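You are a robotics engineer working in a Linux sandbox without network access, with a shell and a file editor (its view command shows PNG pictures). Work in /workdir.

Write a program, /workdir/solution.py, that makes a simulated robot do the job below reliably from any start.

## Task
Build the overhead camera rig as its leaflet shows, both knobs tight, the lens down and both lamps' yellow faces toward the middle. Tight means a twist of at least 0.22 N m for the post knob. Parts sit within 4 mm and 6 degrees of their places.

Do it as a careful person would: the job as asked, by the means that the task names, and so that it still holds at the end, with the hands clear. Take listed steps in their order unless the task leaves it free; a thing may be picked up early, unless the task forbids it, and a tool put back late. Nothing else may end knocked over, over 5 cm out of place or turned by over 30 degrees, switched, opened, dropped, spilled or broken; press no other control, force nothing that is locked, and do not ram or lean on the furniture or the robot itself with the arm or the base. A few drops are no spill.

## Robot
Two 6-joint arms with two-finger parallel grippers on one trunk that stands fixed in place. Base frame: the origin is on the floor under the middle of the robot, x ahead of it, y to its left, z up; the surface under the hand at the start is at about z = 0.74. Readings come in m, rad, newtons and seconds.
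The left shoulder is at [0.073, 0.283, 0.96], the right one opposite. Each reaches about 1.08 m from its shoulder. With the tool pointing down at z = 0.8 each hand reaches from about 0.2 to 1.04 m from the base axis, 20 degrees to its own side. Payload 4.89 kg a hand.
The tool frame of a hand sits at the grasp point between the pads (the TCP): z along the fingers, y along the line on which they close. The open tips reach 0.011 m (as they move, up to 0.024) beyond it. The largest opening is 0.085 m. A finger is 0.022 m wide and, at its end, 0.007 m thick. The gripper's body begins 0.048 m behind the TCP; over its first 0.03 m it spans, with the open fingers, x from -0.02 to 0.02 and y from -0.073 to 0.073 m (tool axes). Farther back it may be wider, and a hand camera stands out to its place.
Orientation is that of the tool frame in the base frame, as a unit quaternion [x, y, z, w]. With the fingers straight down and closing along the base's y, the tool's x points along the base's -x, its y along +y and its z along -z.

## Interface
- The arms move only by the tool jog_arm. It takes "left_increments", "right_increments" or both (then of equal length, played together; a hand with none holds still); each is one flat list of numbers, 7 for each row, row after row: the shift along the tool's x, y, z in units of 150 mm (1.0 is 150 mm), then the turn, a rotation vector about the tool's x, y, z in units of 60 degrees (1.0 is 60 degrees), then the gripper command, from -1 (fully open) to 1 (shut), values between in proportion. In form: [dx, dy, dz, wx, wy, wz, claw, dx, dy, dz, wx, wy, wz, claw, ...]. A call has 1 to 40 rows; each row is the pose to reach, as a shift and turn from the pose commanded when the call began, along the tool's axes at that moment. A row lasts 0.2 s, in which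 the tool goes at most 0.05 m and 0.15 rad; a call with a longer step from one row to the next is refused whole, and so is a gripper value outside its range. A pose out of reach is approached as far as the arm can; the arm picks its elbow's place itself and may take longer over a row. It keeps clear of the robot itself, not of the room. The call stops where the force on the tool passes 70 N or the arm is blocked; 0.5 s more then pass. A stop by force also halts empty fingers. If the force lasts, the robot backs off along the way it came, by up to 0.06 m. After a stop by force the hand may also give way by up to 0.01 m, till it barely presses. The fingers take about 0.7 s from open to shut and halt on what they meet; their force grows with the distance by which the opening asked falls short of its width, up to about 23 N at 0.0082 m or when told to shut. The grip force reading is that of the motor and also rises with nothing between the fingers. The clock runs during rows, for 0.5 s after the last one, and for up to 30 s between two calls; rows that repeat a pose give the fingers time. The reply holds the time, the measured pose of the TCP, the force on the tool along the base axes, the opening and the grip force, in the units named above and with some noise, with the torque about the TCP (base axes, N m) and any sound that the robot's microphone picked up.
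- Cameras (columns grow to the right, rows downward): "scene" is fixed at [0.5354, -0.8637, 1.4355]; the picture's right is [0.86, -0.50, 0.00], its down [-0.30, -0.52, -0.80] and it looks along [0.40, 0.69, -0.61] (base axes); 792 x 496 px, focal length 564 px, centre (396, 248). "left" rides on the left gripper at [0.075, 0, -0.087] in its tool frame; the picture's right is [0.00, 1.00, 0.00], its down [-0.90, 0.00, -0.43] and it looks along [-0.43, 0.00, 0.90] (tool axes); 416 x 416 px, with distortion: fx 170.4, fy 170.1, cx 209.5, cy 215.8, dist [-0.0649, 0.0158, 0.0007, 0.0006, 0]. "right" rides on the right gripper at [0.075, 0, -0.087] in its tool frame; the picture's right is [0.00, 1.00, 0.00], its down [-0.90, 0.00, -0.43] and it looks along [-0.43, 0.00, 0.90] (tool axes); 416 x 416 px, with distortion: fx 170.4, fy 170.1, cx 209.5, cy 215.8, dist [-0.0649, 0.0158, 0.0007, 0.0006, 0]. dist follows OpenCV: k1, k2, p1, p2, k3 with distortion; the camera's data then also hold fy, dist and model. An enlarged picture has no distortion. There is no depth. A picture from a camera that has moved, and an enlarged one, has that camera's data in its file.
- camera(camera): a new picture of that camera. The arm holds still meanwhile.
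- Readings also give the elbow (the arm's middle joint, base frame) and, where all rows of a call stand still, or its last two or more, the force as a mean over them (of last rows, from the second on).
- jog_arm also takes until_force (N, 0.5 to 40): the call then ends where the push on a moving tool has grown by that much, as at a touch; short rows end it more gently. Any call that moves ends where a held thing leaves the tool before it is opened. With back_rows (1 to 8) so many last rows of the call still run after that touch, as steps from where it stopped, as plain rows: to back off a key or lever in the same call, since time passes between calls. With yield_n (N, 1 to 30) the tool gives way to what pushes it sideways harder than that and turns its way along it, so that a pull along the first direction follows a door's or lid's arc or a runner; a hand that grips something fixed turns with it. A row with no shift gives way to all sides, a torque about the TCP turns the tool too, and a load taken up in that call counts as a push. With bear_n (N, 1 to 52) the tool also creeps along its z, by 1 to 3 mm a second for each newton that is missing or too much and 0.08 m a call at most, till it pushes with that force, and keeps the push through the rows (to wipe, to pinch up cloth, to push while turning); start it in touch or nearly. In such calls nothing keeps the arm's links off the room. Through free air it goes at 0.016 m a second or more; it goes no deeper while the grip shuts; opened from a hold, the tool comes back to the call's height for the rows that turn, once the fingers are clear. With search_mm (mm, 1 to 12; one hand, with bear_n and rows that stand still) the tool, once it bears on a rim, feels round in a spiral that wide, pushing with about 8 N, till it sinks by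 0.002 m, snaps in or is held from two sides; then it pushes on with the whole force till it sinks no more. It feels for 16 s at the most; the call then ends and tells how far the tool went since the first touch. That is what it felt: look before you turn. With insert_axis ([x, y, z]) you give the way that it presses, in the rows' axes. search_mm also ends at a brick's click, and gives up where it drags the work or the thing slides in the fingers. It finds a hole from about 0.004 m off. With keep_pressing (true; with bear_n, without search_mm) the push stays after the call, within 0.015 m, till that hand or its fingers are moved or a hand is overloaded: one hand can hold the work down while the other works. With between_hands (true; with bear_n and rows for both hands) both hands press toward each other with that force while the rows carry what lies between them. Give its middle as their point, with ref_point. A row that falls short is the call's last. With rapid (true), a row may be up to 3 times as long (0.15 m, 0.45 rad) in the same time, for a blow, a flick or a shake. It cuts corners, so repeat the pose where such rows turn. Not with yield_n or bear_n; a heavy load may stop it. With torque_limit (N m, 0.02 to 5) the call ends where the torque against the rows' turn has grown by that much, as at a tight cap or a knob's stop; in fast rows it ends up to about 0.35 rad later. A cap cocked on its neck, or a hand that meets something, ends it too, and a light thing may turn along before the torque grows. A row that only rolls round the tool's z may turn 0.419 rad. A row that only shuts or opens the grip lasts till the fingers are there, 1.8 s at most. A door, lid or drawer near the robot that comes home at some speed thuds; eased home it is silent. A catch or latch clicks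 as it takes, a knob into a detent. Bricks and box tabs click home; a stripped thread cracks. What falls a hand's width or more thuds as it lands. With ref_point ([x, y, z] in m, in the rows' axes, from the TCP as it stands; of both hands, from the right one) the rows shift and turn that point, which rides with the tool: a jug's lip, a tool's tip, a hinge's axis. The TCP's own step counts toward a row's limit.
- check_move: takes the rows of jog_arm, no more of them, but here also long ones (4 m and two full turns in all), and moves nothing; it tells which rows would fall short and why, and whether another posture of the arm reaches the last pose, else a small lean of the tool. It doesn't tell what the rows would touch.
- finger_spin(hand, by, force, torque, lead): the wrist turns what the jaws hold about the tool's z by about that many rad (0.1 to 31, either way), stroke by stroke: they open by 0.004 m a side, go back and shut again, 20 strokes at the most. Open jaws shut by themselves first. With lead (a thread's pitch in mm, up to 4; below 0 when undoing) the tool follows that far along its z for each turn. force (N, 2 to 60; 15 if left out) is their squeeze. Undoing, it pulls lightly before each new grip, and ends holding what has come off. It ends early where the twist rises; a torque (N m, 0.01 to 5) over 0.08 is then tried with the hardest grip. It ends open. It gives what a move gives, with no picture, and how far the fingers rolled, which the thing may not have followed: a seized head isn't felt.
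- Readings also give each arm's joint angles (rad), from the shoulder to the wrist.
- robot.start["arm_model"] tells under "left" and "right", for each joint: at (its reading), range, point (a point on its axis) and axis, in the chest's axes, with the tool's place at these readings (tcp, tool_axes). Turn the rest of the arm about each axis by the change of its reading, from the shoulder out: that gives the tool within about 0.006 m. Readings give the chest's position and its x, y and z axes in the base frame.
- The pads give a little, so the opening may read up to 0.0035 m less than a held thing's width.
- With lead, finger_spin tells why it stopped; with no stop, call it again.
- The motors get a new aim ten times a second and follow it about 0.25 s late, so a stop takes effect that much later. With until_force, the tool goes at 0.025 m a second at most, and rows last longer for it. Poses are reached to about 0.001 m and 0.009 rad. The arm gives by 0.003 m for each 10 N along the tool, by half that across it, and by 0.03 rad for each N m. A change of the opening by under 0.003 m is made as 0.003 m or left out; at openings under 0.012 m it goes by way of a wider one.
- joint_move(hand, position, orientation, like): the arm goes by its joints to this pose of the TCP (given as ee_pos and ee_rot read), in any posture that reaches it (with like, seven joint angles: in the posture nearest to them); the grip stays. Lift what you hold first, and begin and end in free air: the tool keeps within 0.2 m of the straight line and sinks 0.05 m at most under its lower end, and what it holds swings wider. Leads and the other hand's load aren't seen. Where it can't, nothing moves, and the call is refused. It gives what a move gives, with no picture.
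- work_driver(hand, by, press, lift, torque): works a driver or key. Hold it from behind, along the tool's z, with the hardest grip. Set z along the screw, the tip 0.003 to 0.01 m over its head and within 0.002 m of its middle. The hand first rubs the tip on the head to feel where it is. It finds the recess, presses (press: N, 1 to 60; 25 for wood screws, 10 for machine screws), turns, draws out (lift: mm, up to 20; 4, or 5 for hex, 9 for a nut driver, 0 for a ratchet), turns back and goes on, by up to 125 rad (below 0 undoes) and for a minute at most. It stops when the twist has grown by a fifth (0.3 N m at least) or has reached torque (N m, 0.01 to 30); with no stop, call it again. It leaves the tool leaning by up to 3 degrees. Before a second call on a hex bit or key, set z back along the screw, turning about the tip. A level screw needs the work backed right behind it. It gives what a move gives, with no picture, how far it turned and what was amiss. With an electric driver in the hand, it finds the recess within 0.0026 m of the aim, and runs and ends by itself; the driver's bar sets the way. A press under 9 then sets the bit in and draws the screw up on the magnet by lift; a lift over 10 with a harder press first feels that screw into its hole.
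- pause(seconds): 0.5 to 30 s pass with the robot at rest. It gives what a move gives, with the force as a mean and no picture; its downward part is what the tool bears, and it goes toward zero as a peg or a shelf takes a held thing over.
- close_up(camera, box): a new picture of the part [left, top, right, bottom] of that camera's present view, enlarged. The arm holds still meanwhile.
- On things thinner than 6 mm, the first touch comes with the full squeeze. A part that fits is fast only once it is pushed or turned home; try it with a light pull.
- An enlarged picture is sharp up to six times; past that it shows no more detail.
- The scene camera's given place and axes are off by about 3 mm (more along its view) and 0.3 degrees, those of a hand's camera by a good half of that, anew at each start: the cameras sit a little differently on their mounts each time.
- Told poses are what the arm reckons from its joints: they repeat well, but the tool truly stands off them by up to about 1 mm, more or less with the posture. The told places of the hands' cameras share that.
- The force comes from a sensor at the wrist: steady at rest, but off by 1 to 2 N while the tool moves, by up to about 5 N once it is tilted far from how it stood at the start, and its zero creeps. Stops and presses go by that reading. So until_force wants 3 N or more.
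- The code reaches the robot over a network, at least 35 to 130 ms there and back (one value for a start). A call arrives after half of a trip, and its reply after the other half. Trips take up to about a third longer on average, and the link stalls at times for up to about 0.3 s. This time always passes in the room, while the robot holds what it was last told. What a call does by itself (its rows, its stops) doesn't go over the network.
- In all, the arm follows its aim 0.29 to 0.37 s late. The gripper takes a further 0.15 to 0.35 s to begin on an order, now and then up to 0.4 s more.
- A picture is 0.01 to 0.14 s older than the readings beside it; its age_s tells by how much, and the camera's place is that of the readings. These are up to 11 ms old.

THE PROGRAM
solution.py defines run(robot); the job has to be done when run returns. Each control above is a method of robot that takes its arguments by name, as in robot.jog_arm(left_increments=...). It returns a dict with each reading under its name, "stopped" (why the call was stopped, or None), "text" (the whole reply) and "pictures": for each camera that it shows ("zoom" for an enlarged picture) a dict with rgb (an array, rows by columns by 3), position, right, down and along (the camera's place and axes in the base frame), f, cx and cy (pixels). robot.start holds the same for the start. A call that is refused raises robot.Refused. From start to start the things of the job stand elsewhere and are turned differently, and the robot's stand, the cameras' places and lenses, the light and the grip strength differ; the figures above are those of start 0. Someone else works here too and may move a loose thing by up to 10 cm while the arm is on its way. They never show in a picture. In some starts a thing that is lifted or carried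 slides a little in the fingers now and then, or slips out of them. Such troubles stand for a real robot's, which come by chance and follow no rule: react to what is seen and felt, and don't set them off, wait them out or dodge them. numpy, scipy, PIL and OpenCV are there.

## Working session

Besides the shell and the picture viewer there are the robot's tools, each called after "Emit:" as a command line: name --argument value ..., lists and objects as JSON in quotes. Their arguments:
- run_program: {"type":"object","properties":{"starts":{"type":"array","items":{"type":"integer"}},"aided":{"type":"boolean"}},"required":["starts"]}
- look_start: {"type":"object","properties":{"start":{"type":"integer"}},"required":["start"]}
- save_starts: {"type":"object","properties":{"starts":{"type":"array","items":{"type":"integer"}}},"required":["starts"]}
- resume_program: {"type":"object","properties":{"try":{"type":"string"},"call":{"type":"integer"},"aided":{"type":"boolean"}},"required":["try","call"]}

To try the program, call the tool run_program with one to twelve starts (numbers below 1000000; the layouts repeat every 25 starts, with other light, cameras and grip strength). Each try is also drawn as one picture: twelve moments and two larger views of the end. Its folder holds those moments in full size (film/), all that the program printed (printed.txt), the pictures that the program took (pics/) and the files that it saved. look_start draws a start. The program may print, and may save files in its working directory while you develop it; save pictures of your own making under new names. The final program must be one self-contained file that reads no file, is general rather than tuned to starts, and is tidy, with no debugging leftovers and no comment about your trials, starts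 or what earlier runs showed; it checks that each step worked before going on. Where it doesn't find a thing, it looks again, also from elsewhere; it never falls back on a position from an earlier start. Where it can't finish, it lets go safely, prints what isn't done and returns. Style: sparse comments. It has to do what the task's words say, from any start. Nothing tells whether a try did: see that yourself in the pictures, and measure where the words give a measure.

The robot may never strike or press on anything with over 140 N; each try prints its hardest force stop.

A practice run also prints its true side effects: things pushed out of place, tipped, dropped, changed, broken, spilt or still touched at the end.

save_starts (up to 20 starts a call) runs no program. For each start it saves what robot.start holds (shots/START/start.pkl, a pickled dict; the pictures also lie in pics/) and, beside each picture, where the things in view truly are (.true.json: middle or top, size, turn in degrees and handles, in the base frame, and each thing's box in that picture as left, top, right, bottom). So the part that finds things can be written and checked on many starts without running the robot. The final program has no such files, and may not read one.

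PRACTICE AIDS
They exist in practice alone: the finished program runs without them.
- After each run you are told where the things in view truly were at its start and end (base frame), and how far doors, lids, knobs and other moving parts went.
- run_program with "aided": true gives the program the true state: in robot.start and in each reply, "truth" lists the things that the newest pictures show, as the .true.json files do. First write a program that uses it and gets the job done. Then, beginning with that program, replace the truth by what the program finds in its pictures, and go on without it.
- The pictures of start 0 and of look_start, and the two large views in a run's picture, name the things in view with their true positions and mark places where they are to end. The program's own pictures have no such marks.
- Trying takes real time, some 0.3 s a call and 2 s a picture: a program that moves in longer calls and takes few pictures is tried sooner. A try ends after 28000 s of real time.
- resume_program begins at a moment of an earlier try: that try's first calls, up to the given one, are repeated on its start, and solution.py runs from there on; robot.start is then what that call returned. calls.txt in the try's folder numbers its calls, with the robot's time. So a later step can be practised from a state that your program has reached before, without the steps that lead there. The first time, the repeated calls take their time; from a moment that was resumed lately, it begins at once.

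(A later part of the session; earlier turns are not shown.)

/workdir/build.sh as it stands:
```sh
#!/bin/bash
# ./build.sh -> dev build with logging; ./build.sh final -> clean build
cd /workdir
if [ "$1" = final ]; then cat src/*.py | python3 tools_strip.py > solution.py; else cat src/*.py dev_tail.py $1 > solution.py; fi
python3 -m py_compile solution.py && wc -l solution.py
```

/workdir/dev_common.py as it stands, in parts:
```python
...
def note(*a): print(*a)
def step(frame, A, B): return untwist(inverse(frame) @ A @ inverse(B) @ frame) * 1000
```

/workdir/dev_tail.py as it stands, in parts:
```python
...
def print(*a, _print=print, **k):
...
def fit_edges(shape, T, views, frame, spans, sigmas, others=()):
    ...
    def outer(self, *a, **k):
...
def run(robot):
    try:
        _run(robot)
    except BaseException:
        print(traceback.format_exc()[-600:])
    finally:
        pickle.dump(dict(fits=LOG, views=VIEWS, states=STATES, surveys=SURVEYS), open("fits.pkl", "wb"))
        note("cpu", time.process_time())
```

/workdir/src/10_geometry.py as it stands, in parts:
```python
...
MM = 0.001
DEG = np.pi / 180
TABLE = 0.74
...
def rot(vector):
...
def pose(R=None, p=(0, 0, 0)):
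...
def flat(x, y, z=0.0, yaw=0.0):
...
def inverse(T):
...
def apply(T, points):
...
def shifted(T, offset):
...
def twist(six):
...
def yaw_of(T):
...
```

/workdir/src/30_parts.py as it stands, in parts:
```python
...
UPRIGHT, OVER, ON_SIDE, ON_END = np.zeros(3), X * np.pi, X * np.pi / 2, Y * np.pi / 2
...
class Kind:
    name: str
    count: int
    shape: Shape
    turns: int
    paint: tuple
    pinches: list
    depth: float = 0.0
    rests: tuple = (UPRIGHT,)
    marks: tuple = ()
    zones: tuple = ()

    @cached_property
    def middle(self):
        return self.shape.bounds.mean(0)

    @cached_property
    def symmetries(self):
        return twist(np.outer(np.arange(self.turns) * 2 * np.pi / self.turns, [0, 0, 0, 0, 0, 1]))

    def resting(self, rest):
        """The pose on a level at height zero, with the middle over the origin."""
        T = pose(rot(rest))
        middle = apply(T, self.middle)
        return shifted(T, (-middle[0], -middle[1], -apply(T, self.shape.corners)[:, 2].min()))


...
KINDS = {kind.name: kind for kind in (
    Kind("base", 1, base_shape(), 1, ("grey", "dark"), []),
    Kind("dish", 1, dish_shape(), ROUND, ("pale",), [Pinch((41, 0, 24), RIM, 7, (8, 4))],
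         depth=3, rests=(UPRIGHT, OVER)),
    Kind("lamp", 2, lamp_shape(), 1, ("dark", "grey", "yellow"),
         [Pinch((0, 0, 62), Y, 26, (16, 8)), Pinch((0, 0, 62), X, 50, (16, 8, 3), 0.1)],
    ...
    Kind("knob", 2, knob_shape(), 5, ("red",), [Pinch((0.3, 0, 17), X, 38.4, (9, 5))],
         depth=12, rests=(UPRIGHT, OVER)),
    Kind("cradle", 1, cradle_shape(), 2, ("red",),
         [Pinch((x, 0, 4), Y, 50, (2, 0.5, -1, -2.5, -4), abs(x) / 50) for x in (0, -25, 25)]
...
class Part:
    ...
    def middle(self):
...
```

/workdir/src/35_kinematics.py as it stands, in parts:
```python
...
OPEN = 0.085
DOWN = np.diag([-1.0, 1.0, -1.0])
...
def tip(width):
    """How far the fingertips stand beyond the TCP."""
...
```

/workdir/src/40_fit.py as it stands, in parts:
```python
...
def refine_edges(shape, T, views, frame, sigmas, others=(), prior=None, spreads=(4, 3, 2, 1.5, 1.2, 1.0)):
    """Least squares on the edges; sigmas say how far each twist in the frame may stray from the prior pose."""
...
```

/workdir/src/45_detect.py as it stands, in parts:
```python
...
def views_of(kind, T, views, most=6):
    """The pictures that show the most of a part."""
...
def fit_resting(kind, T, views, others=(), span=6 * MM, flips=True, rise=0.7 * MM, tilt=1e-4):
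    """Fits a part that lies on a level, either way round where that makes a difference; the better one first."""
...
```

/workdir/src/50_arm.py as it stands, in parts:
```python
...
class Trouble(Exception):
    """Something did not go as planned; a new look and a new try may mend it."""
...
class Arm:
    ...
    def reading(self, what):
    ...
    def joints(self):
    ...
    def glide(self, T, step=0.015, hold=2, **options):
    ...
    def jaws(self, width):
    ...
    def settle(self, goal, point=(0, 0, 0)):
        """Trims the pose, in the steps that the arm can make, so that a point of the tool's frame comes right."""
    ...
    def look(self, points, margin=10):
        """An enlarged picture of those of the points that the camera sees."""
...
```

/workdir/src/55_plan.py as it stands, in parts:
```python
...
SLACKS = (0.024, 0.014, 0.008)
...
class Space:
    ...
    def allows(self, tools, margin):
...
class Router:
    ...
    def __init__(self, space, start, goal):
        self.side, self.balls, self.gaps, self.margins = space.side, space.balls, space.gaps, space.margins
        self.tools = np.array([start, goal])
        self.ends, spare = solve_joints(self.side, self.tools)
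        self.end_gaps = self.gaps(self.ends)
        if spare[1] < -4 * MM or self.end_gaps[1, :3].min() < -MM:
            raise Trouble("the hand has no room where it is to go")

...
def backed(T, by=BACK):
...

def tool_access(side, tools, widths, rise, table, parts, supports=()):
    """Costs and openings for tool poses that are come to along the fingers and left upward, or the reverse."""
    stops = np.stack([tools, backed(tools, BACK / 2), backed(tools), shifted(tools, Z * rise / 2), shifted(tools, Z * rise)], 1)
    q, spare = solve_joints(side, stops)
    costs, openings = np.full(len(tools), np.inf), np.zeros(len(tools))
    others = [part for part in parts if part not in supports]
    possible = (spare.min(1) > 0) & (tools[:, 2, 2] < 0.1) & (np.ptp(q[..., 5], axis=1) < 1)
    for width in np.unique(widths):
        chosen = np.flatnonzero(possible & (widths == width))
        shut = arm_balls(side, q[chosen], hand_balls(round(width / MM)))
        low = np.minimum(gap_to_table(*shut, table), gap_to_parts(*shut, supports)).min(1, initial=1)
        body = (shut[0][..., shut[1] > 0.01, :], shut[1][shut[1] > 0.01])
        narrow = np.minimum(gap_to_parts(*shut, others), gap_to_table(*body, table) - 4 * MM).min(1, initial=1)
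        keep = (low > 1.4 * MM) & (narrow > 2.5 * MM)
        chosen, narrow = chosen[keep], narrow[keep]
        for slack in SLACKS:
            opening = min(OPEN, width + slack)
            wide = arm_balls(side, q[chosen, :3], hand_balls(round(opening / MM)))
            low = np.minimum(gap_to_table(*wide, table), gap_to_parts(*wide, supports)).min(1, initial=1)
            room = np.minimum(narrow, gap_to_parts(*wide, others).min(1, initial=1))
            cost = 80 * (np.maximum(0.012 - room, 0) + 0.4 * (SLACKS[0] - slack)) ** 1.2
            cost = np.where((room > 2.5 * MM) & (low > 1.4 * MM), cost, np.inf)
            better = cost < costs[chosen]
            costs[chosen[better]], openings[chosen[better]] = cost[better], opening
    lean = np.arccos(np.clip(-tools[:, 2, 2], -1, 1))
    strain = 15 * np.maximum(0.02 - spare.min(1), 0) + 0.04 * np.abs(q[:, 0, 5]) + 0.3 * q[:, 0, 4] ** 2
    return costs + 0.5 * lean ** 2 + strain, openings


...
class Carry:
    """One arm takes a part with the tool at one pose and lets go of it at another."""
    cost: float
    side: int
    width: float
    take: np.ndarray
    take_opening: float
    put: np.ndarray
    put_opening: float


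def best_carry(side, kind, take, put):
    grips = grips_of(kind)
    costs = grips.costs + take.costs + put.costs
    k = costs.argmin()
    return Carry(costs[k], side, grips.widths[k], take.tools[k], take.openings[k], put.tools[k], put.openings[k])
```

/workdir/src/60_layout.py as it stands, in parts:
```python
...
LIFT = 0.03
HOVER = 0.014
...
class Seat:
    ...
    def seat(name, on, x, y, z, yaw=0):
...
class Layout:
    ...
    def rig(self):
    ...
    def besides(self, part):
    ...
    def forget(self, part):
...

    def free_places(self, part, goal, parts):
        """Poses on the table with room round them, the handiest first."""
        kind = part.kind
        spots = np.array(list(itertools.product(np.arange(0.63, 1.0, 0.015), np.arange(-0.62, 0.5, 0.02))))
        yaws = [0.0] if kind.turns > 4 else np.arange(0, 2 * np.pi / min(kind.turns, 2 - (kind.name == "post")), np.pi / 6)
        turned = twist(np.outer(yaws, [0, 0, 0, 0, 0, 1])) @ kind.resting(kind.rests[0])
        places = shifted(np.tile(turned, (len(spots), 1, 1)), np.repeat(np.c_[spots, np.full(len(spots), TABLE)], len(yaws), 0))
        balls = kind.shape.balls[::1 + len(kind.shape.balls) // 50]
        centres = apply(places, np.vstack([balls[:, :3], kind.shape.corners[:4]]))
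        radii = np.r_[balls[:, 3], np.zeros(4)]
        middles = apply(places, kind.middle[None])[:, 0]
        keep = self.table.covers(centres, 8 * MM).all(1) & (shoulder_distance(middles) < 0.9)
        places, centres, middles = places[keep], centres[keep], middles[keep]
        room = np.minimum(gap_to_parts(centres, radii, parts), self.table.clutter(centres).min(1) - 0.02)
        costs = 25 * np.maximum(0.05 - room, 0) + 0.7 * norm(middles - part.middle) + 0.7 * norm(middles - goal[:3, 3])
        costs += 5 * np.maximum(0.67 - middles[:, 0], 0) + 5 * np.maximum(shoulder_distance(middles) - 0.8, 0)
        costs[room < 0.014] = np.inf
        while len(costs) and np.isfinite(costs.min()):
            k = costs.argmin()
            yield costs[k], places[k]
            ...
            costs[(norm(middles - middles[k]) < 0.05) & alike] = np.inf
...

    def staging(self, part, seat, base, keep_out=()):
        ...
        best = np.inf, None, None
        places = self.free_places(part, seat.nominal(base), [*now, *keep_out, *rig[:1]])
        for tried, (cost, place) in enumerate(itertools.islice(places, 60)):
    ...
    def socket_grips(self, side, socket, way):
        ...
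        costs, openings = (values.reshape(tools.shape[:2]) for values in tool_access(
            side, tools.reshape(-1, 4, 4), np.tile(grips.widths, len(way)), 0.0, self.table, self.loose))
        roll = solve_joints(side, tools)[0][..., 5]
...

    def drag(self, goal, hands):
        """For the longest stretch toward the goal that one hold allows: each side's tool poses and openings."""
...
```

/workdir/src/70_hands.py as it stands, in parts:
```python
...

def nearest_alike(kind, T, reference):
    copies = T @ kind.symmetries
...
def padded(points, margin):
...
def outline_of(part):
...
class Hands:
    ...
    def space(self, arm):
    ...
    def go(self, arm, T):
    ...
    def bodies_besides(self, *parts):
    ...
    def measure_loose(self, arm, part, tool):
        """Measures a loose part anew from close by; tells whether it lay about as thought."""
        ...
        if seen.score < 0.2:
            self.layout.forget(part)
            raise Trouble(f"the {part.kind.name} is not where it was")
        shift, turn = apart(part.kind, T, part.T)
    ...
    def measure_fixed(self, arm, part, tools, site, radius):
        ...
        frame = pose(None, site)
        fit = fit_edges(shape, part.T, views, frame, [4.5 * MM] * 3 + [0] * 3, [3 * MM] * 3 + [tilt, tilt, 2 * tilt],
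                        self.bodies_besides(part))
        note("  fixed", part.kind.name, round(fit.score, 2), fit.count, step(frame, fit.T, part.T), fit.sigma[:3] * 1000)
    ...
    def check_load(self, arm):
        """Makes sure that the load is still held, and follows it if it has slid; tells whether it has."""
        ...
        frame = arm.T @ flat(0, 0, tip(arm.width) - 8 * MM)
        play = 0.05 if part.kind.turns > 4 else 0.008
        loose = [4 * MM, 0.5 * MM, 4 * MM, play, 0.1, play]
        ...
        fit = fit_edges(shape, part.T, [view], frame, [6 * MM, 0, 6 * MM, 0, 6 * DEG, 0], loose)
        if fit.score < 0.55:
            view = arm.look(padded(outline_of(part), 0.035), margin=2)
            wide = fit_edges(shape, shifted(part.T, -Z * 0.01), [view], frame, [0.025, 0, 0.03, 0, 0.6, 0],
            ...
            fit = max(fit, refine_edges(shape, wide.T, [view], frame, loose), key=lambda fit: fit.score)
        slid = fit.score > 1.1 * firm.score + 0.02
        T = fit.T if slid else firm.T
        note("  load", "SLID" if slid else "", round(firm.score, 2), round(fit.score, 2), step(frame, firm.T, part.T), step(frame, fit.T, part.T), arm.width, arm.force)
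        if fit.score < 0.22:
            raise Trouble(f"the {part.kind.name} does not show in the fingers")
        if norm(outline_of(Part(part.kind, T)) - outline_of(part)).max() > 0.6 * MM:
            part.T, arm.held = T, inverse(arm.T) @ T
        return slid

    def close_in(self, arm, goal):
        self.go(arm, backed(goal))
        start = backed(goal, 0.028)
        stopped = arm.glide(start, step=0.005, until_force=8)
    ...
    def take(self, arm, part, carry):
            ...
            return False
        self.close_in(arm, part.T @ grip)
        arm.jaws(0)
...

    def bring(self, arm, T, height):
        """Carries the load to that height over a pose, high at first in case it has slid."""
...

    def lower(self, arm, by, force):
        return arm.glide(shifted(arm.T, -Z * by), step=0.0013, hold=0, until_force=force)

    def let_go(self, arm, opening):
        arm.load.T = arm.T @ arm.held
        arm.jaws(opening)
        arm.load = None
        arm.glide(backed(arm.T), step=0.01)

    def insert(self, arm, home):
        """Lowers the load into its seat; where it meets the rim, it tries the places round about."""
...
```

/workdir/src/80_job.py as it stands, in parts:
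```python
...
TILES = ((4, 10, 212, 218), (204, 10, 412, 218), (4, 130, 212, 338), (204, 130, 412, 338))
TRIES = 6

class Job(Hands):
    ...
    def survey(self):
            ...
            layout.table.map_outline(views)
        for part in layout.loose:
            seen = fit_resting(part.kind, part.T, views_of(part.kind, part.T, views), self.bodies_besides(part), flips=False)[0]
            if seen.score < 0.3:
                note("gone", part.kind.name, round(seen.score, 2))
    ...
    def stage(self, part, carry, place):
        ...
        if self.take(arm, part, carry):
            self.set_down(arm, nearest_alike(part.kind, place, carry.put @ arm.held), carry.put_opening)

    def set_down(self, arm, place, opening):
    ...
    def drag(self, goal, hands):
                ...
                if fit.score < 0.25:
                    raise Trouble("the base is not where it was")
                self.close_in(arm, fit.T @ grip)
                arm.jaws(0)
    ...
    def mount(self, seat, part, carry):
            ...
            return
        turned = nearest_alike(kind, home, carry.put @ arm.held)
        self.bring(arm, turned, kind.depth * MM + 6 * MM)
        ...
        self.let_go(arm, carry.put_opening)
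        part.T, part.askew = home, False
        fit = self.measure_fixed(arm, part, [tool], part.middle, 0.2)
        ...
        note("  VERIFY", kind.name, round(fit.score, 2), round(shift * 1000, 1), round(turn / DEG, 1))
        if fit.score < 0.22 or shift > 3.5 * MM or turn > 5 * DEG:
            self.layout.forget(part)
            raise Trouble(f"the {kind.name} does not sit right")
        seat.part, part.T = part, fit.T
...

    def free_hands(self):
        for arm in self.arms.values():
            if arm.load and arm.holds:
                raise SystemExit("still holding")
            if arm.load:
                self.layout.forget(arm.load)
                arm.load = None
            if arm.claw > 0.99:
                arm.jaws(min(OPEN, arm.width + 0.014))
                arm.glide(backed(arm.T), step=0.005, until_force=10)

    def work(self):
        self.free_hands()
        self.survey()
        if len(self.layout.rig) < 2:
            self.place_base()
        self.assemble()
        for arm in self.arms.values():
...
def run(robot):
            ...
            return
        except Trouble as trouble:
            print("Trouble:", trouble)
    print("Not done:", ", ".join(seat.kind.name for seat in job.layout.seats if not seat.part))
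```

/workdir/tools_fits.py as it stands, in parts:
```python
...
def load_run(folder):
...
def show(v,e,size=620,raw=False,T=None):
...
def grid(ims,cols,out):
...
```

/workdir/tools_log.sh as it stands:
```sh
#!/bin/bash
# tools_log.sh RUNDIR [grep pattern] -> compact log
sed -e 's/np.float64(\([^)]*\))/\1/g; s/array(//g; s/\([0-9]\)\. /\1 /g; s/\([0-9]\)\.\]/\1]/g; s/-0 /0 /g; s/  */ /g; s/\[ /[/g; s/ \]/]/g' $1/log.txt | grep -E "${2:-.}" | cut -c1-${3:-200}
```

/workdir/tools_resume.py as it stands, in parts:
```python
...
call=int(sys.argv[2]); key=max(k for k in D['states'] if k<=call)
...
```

```bash
cd /workdir && ./tools_log.sh runs/010_start5 '^\[' 700 | grep -v PRINT; sed -i 's/print(traceback.format_exc()\[-600:\])/note(traceback.format_exc()[-900:]); print("CRASH")/' dev_tail.py
```

```text
[488] MOUNT knob 0.3 1 lean [0, 0] t 726.2
[495] fixed post 0.53 376 [-0.6 0.3 -0.3 4.2 -1.8 -5.1] [0.3 0.1 0.4]
[499] loose knob [0.39] [0.8 0.1 0.3 0 0 0.2]
[504] grip left 0.0384 0.0384 [0 0 -0.3 1.8 -0.9 0.2]
[508] load 0.45 0.45 [-0.1 -0.1 0.5 0.5 3.9 0.2] [0.2 -0.1 0.1 -13.6 43.5 -1.9] 0.0384 [0.5 -0.2 -0.1]
[512] load 0.53 0.52 [-0.4 -0.1 -0.3 -1.1 -0.2 -1.1] [-0.3 -0.3 -0.5 -28.4 25.1 -0.2] 0.0384 [-0.2 -1.2 0]
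[516] load 0.48 0.49 [-0.3 -0.3 -0.2 -2.3 0.1 -0.8] [-0.1 -0.4 -0.7 -28.6 31.6 -6.2] 0.0384 [0.3 -0.6 -0.2]
[518] probe [0 0] [-0.4 0 17.6 0.6 3.1 4.8] -> 6.7 True [-1 -0.2 1.5] [-19 5 -1]
[520] spin 4.3 [-0.7 -0.1 36] seen 0.61 [0.1 -0.2 4.5 0.1 0 19.3] ['fingers rolled: 12.566', 'strokes: 6'] ['fingers rolled', 'strokes']
[522] spin 4.0 [-3.3 1.2 35.7] seen 0.62 [-0.2 -0.4 1.9 0.1 0 51.1] ['fingers rolled: 12.566', 'strokes: 6'] ['fingers rolled', 'strokes']
[524] spin 3.7 [-4.1 0.4 35.4] seen 0.63 [0.1 0 -0.4 0.1 0 78.8] ['fingers rolled: 12.566', 'strokes: 6'] ['fingers rolled', 'strokes']
[525] STOP finger_spin the twist at the wrist rose to the torque asked for
[526] spin 4.1 [-3.9 0.8 35.8] seen 0.65 [0 -0.6 -0.6 0 0 -367.7] ['fingers rolled: 0.157', 'strokes: 2', 'stopped: the twist at the wrist rose to the torque asked for'] ['fingers rolled', 'strokes']
[528] width 0.0384 0.1753
[531] 1 0.190:0.11 0.203:0.20 0.221:0.41
[553] -1 0.213:0.05 0.198:-0.09 0.178:-0.14 0.164:-0.35 0.143:-0.16 0.123:-0.18 0.102:-0.18 0.078:-0.16 0.055:-0.15 0.043:-0.18 0.018:-0.13 -0.004:-0.13 -0.022:-0.11 -0.041:-0.11 -0.065:-0.12 -0.085:-0.09 -0.108:-0.10 -0.121:-0.06 -0.149:-0.04 -0.163:-0.05 -0.184:-0.10 -0.203:-0.06
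[553] cpu 3.0596
```

View /tmp/a.png

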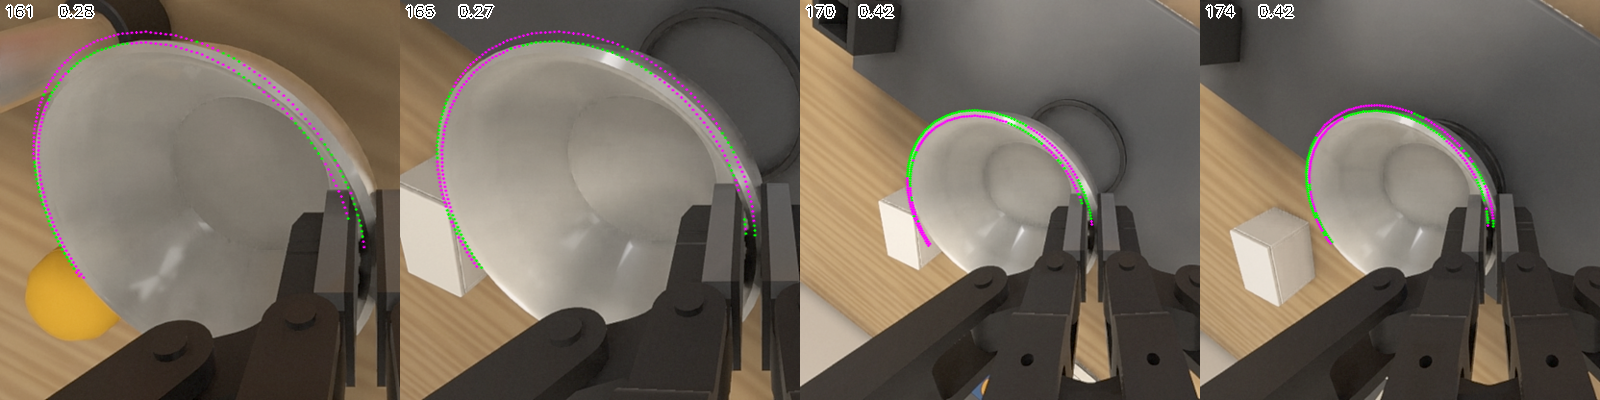

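```bash
cd /workdir && cat > /tmp/t.py <<'EOF'
import sys; sys.path.insert(0,'/workdir')
from tools_fits import *
D=load_run('runs/009_start5')
e0=[e for e in D['fits'] if e['call']==161][0]; v0=D['view'][161]
held0=inverse(v0.tool)@e0['prior']
sh=KINDS['dish'].shape
ims=[];rng=np.random.default_rng(0)
for c in (161,165):
    v=D['view'][c]; frame=v.tool@flat(0,0,tip(.005)-.008); T0=v.tool@held0; best=None
    for k in range(14):
        T=frame@twist(rng.uniform(-1,1,6)*[.003,.001,.004,.3,.2,.2])@inverse(frame)@T0
        f=fit_edges(sh,T,[v],frame,[0,0,.004,.12,.1,.1],[.004,.002,.004,.2,.2,.2])
        if best is None or f.score>best.score: best=f
    f=best
    print(c,round(f.score,2),step(frame,f.T,T0),'axis in tool',(inverse(v.tool)@f.T)[:3,2].round(3),(inverse(v.tool)@f.T)[:3,3]*1000)
    ims.append(show(v,dict(shape=sh,fit=f.T,bodies=[],why='',kind='',score=f.score),600))
print(held0[:3,2],held0[:3,3]*1000)
grid(ims,2,'/tmp/a.png')
EOF
python3 /tmp/t.py
cat > /tmp/knob.py <<'EOF'
def resumed(self):
    arm = self.arms[1]
    knob = [p for p in self.layout.loose if p.kind.name == "knob" and p.middle[1] > -0.3][0]
    post = [s.part for s in self.layout.seats if s.kind.name == "post" and s.part.T[1, 3] > 0][0]
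    home = flat(*(post.T[:3, 3] + Z * .18))
    state = [home]
    def seen():
        view = arm.look(padded(outline_of(Part(knob.kind, home)), 0.01), margin=2)
        frame = pose(None, home[:3, 3])
        fit = fit_edges(knob.kind.shape, state[0], [view], frame, [.003, .003, 0, 0, 0, .63], [.005, .005, .001, .001, .001, .7])
        state[0] = fit.T
        return fit
    f = seen(); home = flat(*f.T[:3, 3])
    arm.claw = 1 - 2 * 0.056 / OPEN
    arm.glide(flat(*(f.T[:3, 3] + Z * .033), yaw_of(arm.T @ pose(DOWN))) @ pose(DOWN))
    arm.jaws(0)
    out = []
    for k in range(45):
        arm.glide(arm.T @ flat(0, 0, 0, 0.033), hold=2)
        out.append(f"{arm.joints[5]:.2f}:{arm.reading('ft_torque')[2]:.2f}" + (f"({-yaw_of(seen().T):.2f})" if k % 3 == 0 else ""))
    note(" ".join(out))
    raise SystemExit
EOF
python3 - <<'EOF'
import pickle
D=pickle.load(open('/workdir/runs/010_start5/fits.pkl','rb'));print(sorted(D['states']))
EOF
python3 tools_resume.py runs/010_start5 524 /tmp/knob.py; sed -n 519,527p runs/010_start5/calls.txt; tail -2 runs/010_start5/calls.txt
```

```text
161 0.28 [  0.06   0.61   2.19  21.95 -78.91  29.96] axis in tool [ 0.08 -0.29 -0.95] [ -1.74 -32.08  53.21]
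165 0.36 [  0.5    1.77  -2.09  -6.77  -1.93 -13.56] axis in tool [-0.   -0.32 -0.95] [ -0.01 -29.88  49.93]
[ 0.   -0.31 -0.95] [ -0.01 -31.89  51.8 ]
[488]
2099 solution.py
states [488] using 488
519 824.8 s finger_spin
520 824.9 s close_up
521 880.4 s finger_spin
522 880.4 s close_up
523 935.4 s finger_spin
524 935.4 s close_up
525 948.9 s finger_spin
526 948.9 s close_up
527 950.5 s jog_arm
552 982.3 s jog_arm
553 983.5 s jog_arm
```

```bash
cd /workdir && python3 tools_resume.py runs/010_start5 526 /tmp/knob.py
```

```text
2099 solution.py
states [488] using 488
```

Emit:
resume_program --try "runs/010_start5" --call 526

```text
start 5: the program ran to its end; ended at 1013 s after 67 calls; force stops 0; side effects: rg knob1 is still touched; picture: runs/011_start5/film.png
truly, at the start (base frame, m): rig base middle [0.845, -0.041, 0.76], turned -94.0 degrees; prop dish middle [0.951, -0.301, 0.756], turned -174.0 degrees; cross bar middle [0.707, -0.075, 0.754], turned -90.0 degrees; square post middle [0.758, 0.368, 0.75], turned -120.0 degrees; camera cradle middle [0.802, -0.436, 0.75], turned 98.0 degrees; pocket camera middle [0.697, -0.345, 0.766], turned 157.0 degrees; diffuser hood middle [0.997, -0.126, 0.756], turned 18.0 degrees; microphone middle [0.919, -0.432, 0.773], turned -92.0 degrees; video lamp middle [0.719, 0.196, 0.781], turned 3.0 degrees; microphone windscreen middle [1.018, -0.432, 0.761], turned 0.0 degrees; diffuser hood middle [0.638, 0.12, 0.756], turned 101.0 degrees; square post middle [0.812, 0.27, 0.75], turned -95.0 degrees; video lamp middle [0.894, 0.186, 0.781], turned 179.0 degrees; post knob middle [0.71, -0.473, 0.75], turned 81.0 degrees; post knob middle [0.814, -0.273, 0.75], turned -120.0 degrees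; chili relish pot middle [0.677, 0.51, 0.758], turned -90.0 degrees
truly, at the end (base frame, m): rig base middle [0.832, -0.04, 0.76], turned -91.0 degrees; prop dish middle [0.852, -0.04, 0.768], turned -165.0 degrees; cross bar middle [0.848, -0.04, 0.936], turned -92.0 degrees; square post middle [0.847, -0.19, 0.848], turned -91.0 degrees; camera cradle middle [0.802, -0.436, 0.75], turned 98.0 degrees; pocket camera middle [0.697, -0.345, 0.766], turned 157.0 degrees; diffuser hood middle [0.796, -0.144, 0.82], turned -1.0 degrees; microphone middle [0.919, -0.432, 0.773], turned -92.0 degrees; video lamp middle [0.798, 0.066, 0.793], turned 0.0 degrees; microphone windscreen middle [1.018, -0.432, 0.761], turned 0.0 degrees; diffuser hood middle [0.797, 0.066, 0.82], turned 180.0 degrees; square post middle [0.854, 0.11, 0.848], turned -92.0 degrees; video lamp middle [0.796, -0.144, 0.793], turned 179.0 degrees; post knob middle [0.71, -0.473, 0.75], turned 81.0 degrees; post knob middle [0.854, 0.111, 0.942], turned -152.0 degrees; camera rig leaflet middle [1.147, 0.159, 0.873], turned -96.0 degrees
CRASH
```

View /tmp/a.png

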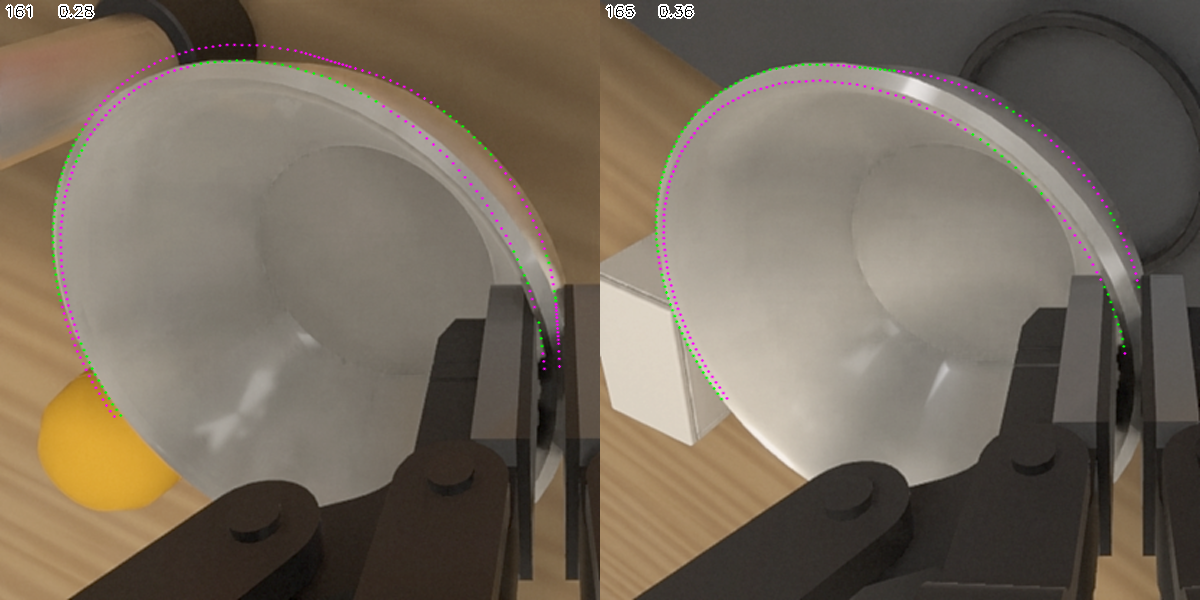

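```bash
cd /workdir && ./tools_log.sh runs/011_start5 '^\[' 1200 | grep -v PRINT; sed -i 's/Pinch((41, 0, 24), RIM, 7, (8, 4))/Pinch((39.6, 0, 24), RIM, 5.5, (8, 4))/' src/30_parts.py
```

```text
[593] 0.20:0.17(0.71) 0.22:0.34 0.26:0.42 0.29:0.33(0.81) 0.33:0.32 0.35:0.53 0.38:0.48(0.90) 0.42:0.59 0.45:0.71 0.48:0.77(0.99) 0.51:0.62 0.55:0.64 0.58:0.65(1.02) 0.62:0.56 0.65:0.57 0.68:0.52(1.04) 0.72:0.47 0.76:0.32 0.79:0.28(1.03) 0.81:0.42 0.84:0.67 0.87:0.81(1.06) 0.90:0.88 0.93:0.89 0.97:0.91(1.14) 1.00:0.98 1.03:1.02 1.06:1.04(1.20) 1.09:1.19 1.12:1.12 1.15:1.22(1.29) 1.19:1.24 1.22:1.06 1.27:1.08(1.34) 1.30:1.06 1.33:0.99 1.36:0.88(1.36) 1.40:0.80 1.43:0.87 1.46:0.86(1.38) 1.50:0.77 1.54:0.65 1.57:0.54(1.39) 1.61:0.64 1.64:0.35
[593] Traceback (most recent call last):
[593] cpu 1.3856
```

```bash
cd /workdir
python3 - <<'EOF'
p='src/30_parts.py'; s=open(p).read()
s=s.replace('''    depth: float = 0.0
    rests''','''    depth: float = 0.0
    proud: float = 0.0
    rests''').replace("depth=12, rests=(UPRIGHT, OVER)),\n    Kind(\"cradle\"","depth=12, proud=7, rests=(UPRIGHT, OVER)),\n    Kind(\"cradle\"")
open(p,'w').write(s)

p='src/55_plan.py'; s=open(p).read()
s=s.replace("def tool_access(side, tools, widths, rise, table, parts, supports=()):","def tool_access(side, tools, widths, rise, table, parts, supports=(), lenience=0.0):")
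s=s.replace("possible = (spare.min(1) > 0) &","possible = (spare.min(1) > -3 * lenience) &")
s=s.replace("keep = (low > 1.4 * MM) & (narrow > 2.5 * MM)","keep = np.minimum(low - 1.4 * MM, narrow - 2.5 * MM) > -lenience")
s=s.replace("cost = np.where((room > 2.5 * MM) & (low > 1.4 * MM), cost, np.inf)","cost = np.where(np.minimum(low - 1.4 * MM, room - 2.5 * MM) > -lenience, cost, np.inf)")
s=s.replace("    put: np.ndarray\n    put_opening: float\n","    put: np.ndarray\n").replace("put.tools[k], put.openings[k])","put.tools[k])")
s=s.replace("if spare[1] < -4 * MM or","if spare[1] < -6 * MM or")
open(p,'w').write(s)

p='src/60_layout.py'; s=open(p).read()
s=s.replace("def free_places(self, part, goal, parts):","def free_places(self, part, goal, parts, rest):")
s=s.replace('''        yaws = [0.0] if kind.turns > 4 else np.arange(0, 2 * np.pi / min(kind.turns, 2 - (kind.name == "post")), np.pi / 6)
        turned = twist(np.outer(yaws, [0, 0, 0, 0, 0, 1])) @ kind.resting(kind.rests[0])
''','''        turns = kind.turns if abs(rot(rest)[2, 2]) > 0.9 else 1
        yaws = [0.0] if turns > 4 else np.arange(0, 2 * np.pi / turns, np.pi / 6)
        turned = twist(np.outer(yaws, [0, 0, 0, 0, 0, 1])) @ kind.resting(rest)
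''')
s=s.replace("[*now, *keep_out, *rig[:1]])","[*now, *keep_out, *rig[:1]], part.kind.rests[0])")
s=s.replace("np.tile(grips.widths, len(way)), 0.0, self.table, self.loose))","np.tile(grips.widths, len(way)), 0.0, self.table, self.besides(self.base)))")
open(p,'w').write(s)

p='src/70_hands.py'; s=open(p).read()
s=s.replace('play = 0.05 if part.kind.turns > 4 else 0.008','play = 0.03 if part.kind.name == "dish" else 0.008')
s=s.replace("slid = fit.score > 1.1 * firm.score + 0.02","slid = fit.score > 1.15 * firm.score + 0.03")
s=s.replace("        if fit.score < 0.55:\n","        if fit.score < 0.5:\n")
s=s.replace('''        fit = fit_edges(shape, part.T, views, frame, [4.5 * MM] * 3 + [0] * 3, [3 * MM] * 3 + [tilt, tilt, 2 * tilt],
                        self.bodies_besides(part))''','''        turn = np.pi / 5 if part.kind.name == "knob" else 0.0
        fit = fit_edges(shape, part.T, views, frame, [4.5 * MM] * 3 + [0, 0, turn],
                        [3 * MM] * 3 + [tilt, tilt, 2 * tilt + turn], self.bodies_besides(part))''')
a=s.index('    def close_in(self'); b=s.index('        start = backed(goal, 0.028)')
s=s[:a]+'''    def close_in(self, arm, part, goal):
        self.go(arm, backed(goal))
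        view = arm.look(padded(outline_of(part), 8 * MM))
        last = refine_edges(part.kind.shape, part.T, [view], pose(None, goal[:3, 3]), [MM] * 3 + [0.005] * 3, self.bodies_besides(part))
        note("  last", round(last.score, 2), last.count)
        if last.count > 30 and last.score < 0.2:
            raise Lost(part)
'''+s[b:]
s=s.replace('''            self.layout.forget(part)
            raise Trouble(f"the {part.kind.name} is not where it was")''','''            raise Lost(part)''')
s=s.replace("self.close_in(arm, part.T @ grip)","self.close_in(arm, part, part.T @ grip)")
a=s.index('    def bring(self'); b=s.index('    def lower(self')
s=s[:a]+'''    def way_to_put(self, arm, T, rise, support=None):
        """The cost, the part's pose and the opening for putting the load at a pose with the hold it has."""
        kind, parts = arm.load.kind, self.layout.besides(arm.load)
        copies = T @ kind.symmetries
        supports = [part for part in parts if support and part.kind is support]
        costs, openings = tool_access(arm.side, copies @ inverse(arm.held), np.full(len(copies), arm.width), rise,
                                      self.layout.table, parts, supports, lenience=1.4 * MM)
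        return costs.min(), copies[costs.argmin()], openings[costs.argmin()]

    def bring(self, arm, T, height, support=None):
        """Carries the load to that height over a pose, high at first in case it has slid."""
        for _ in range(5):
            cost, T, opening = self.way_to_put(arm, T, height, support)
            if not np.isfinite(cost):
                break
            tools = np.array([shifted(T, Z * (height + extra)) @ inverse(arm.held) for extra in (0.035, 0.02, 0.008, 0)])
            allowed = self.space(arm).allows(tools, 0.0)
            self.go(arm, tools[allowed.argmax() if allowed.any() else -1])
            if self.check_load(arm):
                continue
            stopped = arm.glide(tools[-1], step=0.005, until_force=6)
            if not self.check_load(arm) and not stopped:
                return T, opening
        raise Trouble(f"the {arm.load.kind.name} cannot be put as it is held")

'''+s[b:]
a=s.index('    def insert(self')
s=s[:a]+'''    def set_down(self, arm, place):
        part = arm.load
        place, opening = self.bring(arm, place, 8 * MM)
        self.lower(arm, 14 * MM, 4)
        note("  set down", (arm.T @ arm.held)[2, 3] - place[2, 3], arm.force)
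        tool = arm.T
        self.let_go(arm, opening)
        part.T, part.askew = place, False
        self.measure_loose(arm, part, tool)

    def set_aside(self, arm):
        """Lays the load on a free place, whichever way the hold allows."""
        part = arm.load
        arm.glide(shifted(arm.T, Z * (part.kind.depth * MM + HOVER)), step=0.004, until_force=12)
        self.check_load(arm)
        for rest in part.kind.rests:
            for _, place in itertools.islice(self.layout.free_places(part, part.T, self.layout.besides(part), rest), 40):
                if self.way_to_put(arm, place, LIFT)[0] < 1.5:
                    return self.set_down(arm, place)
        raise Trouble(f"there is no place for the {part.kind.name}")

    def drop_off(self, arm):
        """Lowers a load of unknown pose over a free place till it touches, and lets go."""
        part = arm.load
        for _, place in itertools.islice(self.layout.free_places(part, part.T, self.layout.besides(part), part.kind.rests[0]), 40):
            T = pose(arm.T[:3, :3], apply(place, part.kind.middle) * [1, 1, 0] + Z * (TABLE + 0.15))
            if self.space(arm).allows(np.array([T, shifted(T, -Z * 0.06)]), 0.01).all():
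                self.go(arm, T)
                break
        for _ in range(4):
            if arm.glide(shifted(arm.T, -Z * 0.06), step=0.002, hold=0, until_force=5):
                break
        self.layout.forget(part)
        self.let_go(arm, min(OPEN, arm.width + SLACKS[0]))

    def insert(self, arm, home):
        """Lowers the load into its seat; where it meets the rim, it tries the places round about."""
        kind = arm.load.kind
        depth, seated = kind.depth * MM, kind.proud * MM + 2.2 * MM

        def height():
            return (arm.T @ arm.held)[2, 3] - home[2, 3]

        ahead = arm.T[:3, 0] - arm.T[:3, 2] * np.sign(arm.T[2, 0])
        for hop in apply(flat(0, 0, 0, np.arctan2(ahead[1], ahead[0])), HOPS):
            entry = shifted(home, hop + Z * (depth + 5 * MM)) @ inverse(arm.held)
            arm.glide(entry, step=0.005)
            arm.settle(entry, arm.held[:3, 3])
            off = step(home, arm.T @ arm.held, home)
            stopped = self.lower(arm, depth + 11 * MM, 7)
            note("  probe", hop[:2] * 1000, off, "->", round(height() * 1000, 1), stopped)
            if seated < height() < depth - 4 * MM:
                stopped = self.lower(arm, height() + 9 * MM, 25)
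                note("  push", round(height() * 1000, 1), stopped)
            if not stopped or not arm.holds:
                raise Trouble(f"the {kind.name} did not meet its seat")
            if height() < seated:
                return
            arm.glide(shifted(arm.T, Z * (depth + 5 * MM - height())), step=0.005)
            self.check_load(arm)
        raise Trouble(f"the {kind.name} does not go into its seat")

    def tighten(self, arm, home):
        """Spins the knob down its stud, with the hand set right over it again after each few turns."""
        top = (arm.T[2, 3] - home[2, 3]) - arm.load.kind.proud * MM
        arm.load = None
        for spins in range(1, 8):
            reply = self.link.call("finger_spin", hand=arm.name, by=SPIN, force=15, torque=TIGHT, lead=PITCH / MM)
            arm.claw = 1 - 2 * arm.width / OPEN
            note("  spin", (arm.T[:3, 3] - home[:3, 3]) * 1000, reply["fingers rolled"], reply["stopped"])
            if reply["stopped"]:
                return "torque" in reply["stopped"]
            left = max(0.0, KINDS["knob"].proud * MM - spins * SPIN / (2 * np.pi) * PITCH)
            arm.glide(flat(*(home[:3, 3] + Z * (top + left)), yaw_of(arm.T @ pose(DOWN))) @ pose(DOWN), step=0.004)
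        return False
'''
s=s.replace('''HOPS = ''','''SPIN, PITCH, TIGHT = 14.0, 1.25 * MM, 0.45
HOPS = ''',1)
s=s.replace('''    def let_go(self, arm, opening):
        arm.load.T = arm.T @ arm.held
        arm.jaws(opening)
''','''    def let_go(self, arm, opening):
        arm.jaws(opening)
''')
s=s.replace('''def nearest_alike(''','''class Lost(Trouble):
    def __init__(self, part):
        super().__init__(f"the {part.kind.name} is not where it was")
        self.part = part


def nearest_alike(''',1)
open(p,'w').write(s)

p='src/80_job.py'; s=open(p).read()
a=s.index('            self.set_down(arm, nearest_alike'); b=s.index('    def drag(self')
s=s[:a]+'            self.set_down(arm, place)\n\n'+s[b:]
s=s.replace('''                    raise Trouble("the base is not where it was")
                self.close_in(arm, fit.T @ grip)''','''                    raise Lost(layout.base)
                self.close_in(arm, layout.base, fit.T @ grip)''')
a=s.index('        turned = nearest_alike(kind, home'); b=s.index('        part.T, part.askew = home, False')
s=s[:a]+'''        turned, opening = self.bring(arm, home, kind.depth * MM + 6 * MM, seat.on.kind)
        self.insert(arm, turned)
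        tool = arm.T
        tight = kind.name != "knob" or self.tighten(arm, turned)
        self.let_go(arm, opening)
'''+s[b:]
s=s.replace('''        if fit.score < 0.22 or shift > 3.5 * MM or turn > 5 * DEG:
            self.layout.forget(part)
            raise''','''        if fit.score < 0.22:
            raise Lost(part)
        if shift > 3.5 * MM or turn > 5 * DEG or not tight:
            part.T, part.askew = fit.T, True
            raise''')
a=s.index('    def free_hands(self'); b=s.index('    def work(self')
s=s[:a]+'''    def free_hands(self):
        for arm in self.arms.values():
            if arm.load and arm.holds:
                try:
                    self.set_aside(arm)
                except Trouble as trouble:
                    note("aside failed", trouble)
                    if arm.load and arm.holds:
                        self.drop_off(arm)
            if arm.load:
                self.layout.forget(arm.load)
                arm.load = None
            if arm.claw > 0.99:
                arm.jaws(min(OPEN, arm.width + SLACKS[1]))
                arm.glide(backed(arm.T), step=0.005, until_force=10)

'''+s[b:]
s=s.replace('''        for part in layout.loose:
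            seen = fit_resting(part.kind, part.T, views_of(part.kind, part.T, views), self.bodies_besides(part), flips=False)[0]
            if seen.score < 0.3:''','''        if len(layout.rig) == 1:
            layout.seats[0].part = None
        for part in layout.loose:
            seen = fit_resting(part.kind, part.T, views_of(part.kind, part.T, views), self.bodies_besides(part), flips=False)[0]
            if seen.score < 0.3 and not part.askew:''')
s=s.replace('''        except Trouble as trouble:
            print("Trouble:", trouble)
''','''        except Trouble as trouble:
            print("Trouble:", trouble)
            if isinstance(trouble, Lost) and trouble.part not in job.layout.rig[1:]:
                job.layout.forget(trouble.part)
''').replace("TRIES = 6","TRIES = 5")
open(p,'w').write(s)
EOF
python3 tools_resume.py runs/009_start5 485
```

```text
2141 solution.py
states [0, 82, 97, 143, 224, 255, 287, 320, 354, 388, 419, 455, 485, 531, 576, 622, 668] using 485
```

Emit:
resume_program --try "runs/009_start5" --call 485

```text
start 5: the program ran to its end; ended at 2029 s after 663 calls; force stops 0; side effects: rg muff is still touched; picture: runs/012_start5/film.png
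truly, at the start (base frame, m): rig base middle [0.845, -0.041, 0.76], turned -94.0 degrees; prop dish middle [0.951, -0.301, 0.756], turned -174.0 degrees; cross bar middle [0.707, -0.075, 0.754], turned -90.0 degrees; square post middle [0.758, 0.368, 0.75], turned -120.0 degrees; camera cradle middle [0.802, -0.436, 0.75], turned 98.0 degrees; pocket camera middle [0.697, -0.345, 0.766], turned 157.0 degrees; diffuser hood middle [0.997, -0.126, 0.756], turned 18.0 degrees; microphone middle [0.919, -0.432, 0.773], turned -92.0 degrees; video lamp middle [0.719, 0.196, 0.781], turned 3.0 degrees; microphone windscreen middle [1.018, -0.432, 0.761], turned 0.0 degrees; diffuser hood middle [0.638, 0.12, 0.756], turned 101.0 degrees; square post middle [0.812, 0.27, 0.75], turned -95.0 degrees; video lamp middle [0.894, 0.186, 0.781], turned 179.0 degrees; post knob middle [0.71, -0.473, 0.75], turned 81.0 degrees; post knob middle [0.814, -0.273, 0.75], turned -120.0 degrees; chili relish pot middle [0.677, 0.51, 0.758], turned -90.0 degrees
truly, at the end (base frame, m): rig base middle [0.832, -0.039, 0.76], turned -91.0 degrees; prop dish middle [0.853, -0.04, 0.768], turned -165.0 degrees; cross bar middle [0.853, -0.04, 0.936], turned -90.0 degrees; square post middle [0.85, -0.19, 0.848], turned -93.0 degrees; camera cradle middle [0.853, -0.041, 0.942], turned -91.0 degrees; pocket camera middle [0.854, -0.041, 0.944], turned -91.0 degrees; diffuser hood middle [0.796, -0.144, 0.82], turned -1.0 degrees; microphone middle [0.853, -0.14, 0.965], turned -63.0 degrees; video lamp middle [0.798, 0.066, 0.793], turned 0.0 degrees; microphone windscreen middle [0.828, -0.147, 0.978], turned -53.0 degrees; diffuser hood middle [0.797, 0.066, 0.82], turned 180.0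 degrees; square post middle [0.853, 0.11, 0.848], turned -92.0 degrees; video lamp middle [0.796, -0.144, 0.793], turned 179.0 degrees; post knob middle [0.85, -0.19, 0.942], turned 100.0 degrees; post knob middle [0.853, 0.11, 0.942], turned -121.0 degrees; artichoke fritter middle [0.677, 0.61, 0.758], turned -114.0 degrees
Trouble: the windscreen did not meet its seat
Trouble: the windscreen did not meet its seat
Trouble: the windscreen is not where it was
Trouble: the windscreen did not meet its seat
Trouble: the windscreen did not meet its seat
Not done: windscreen
```

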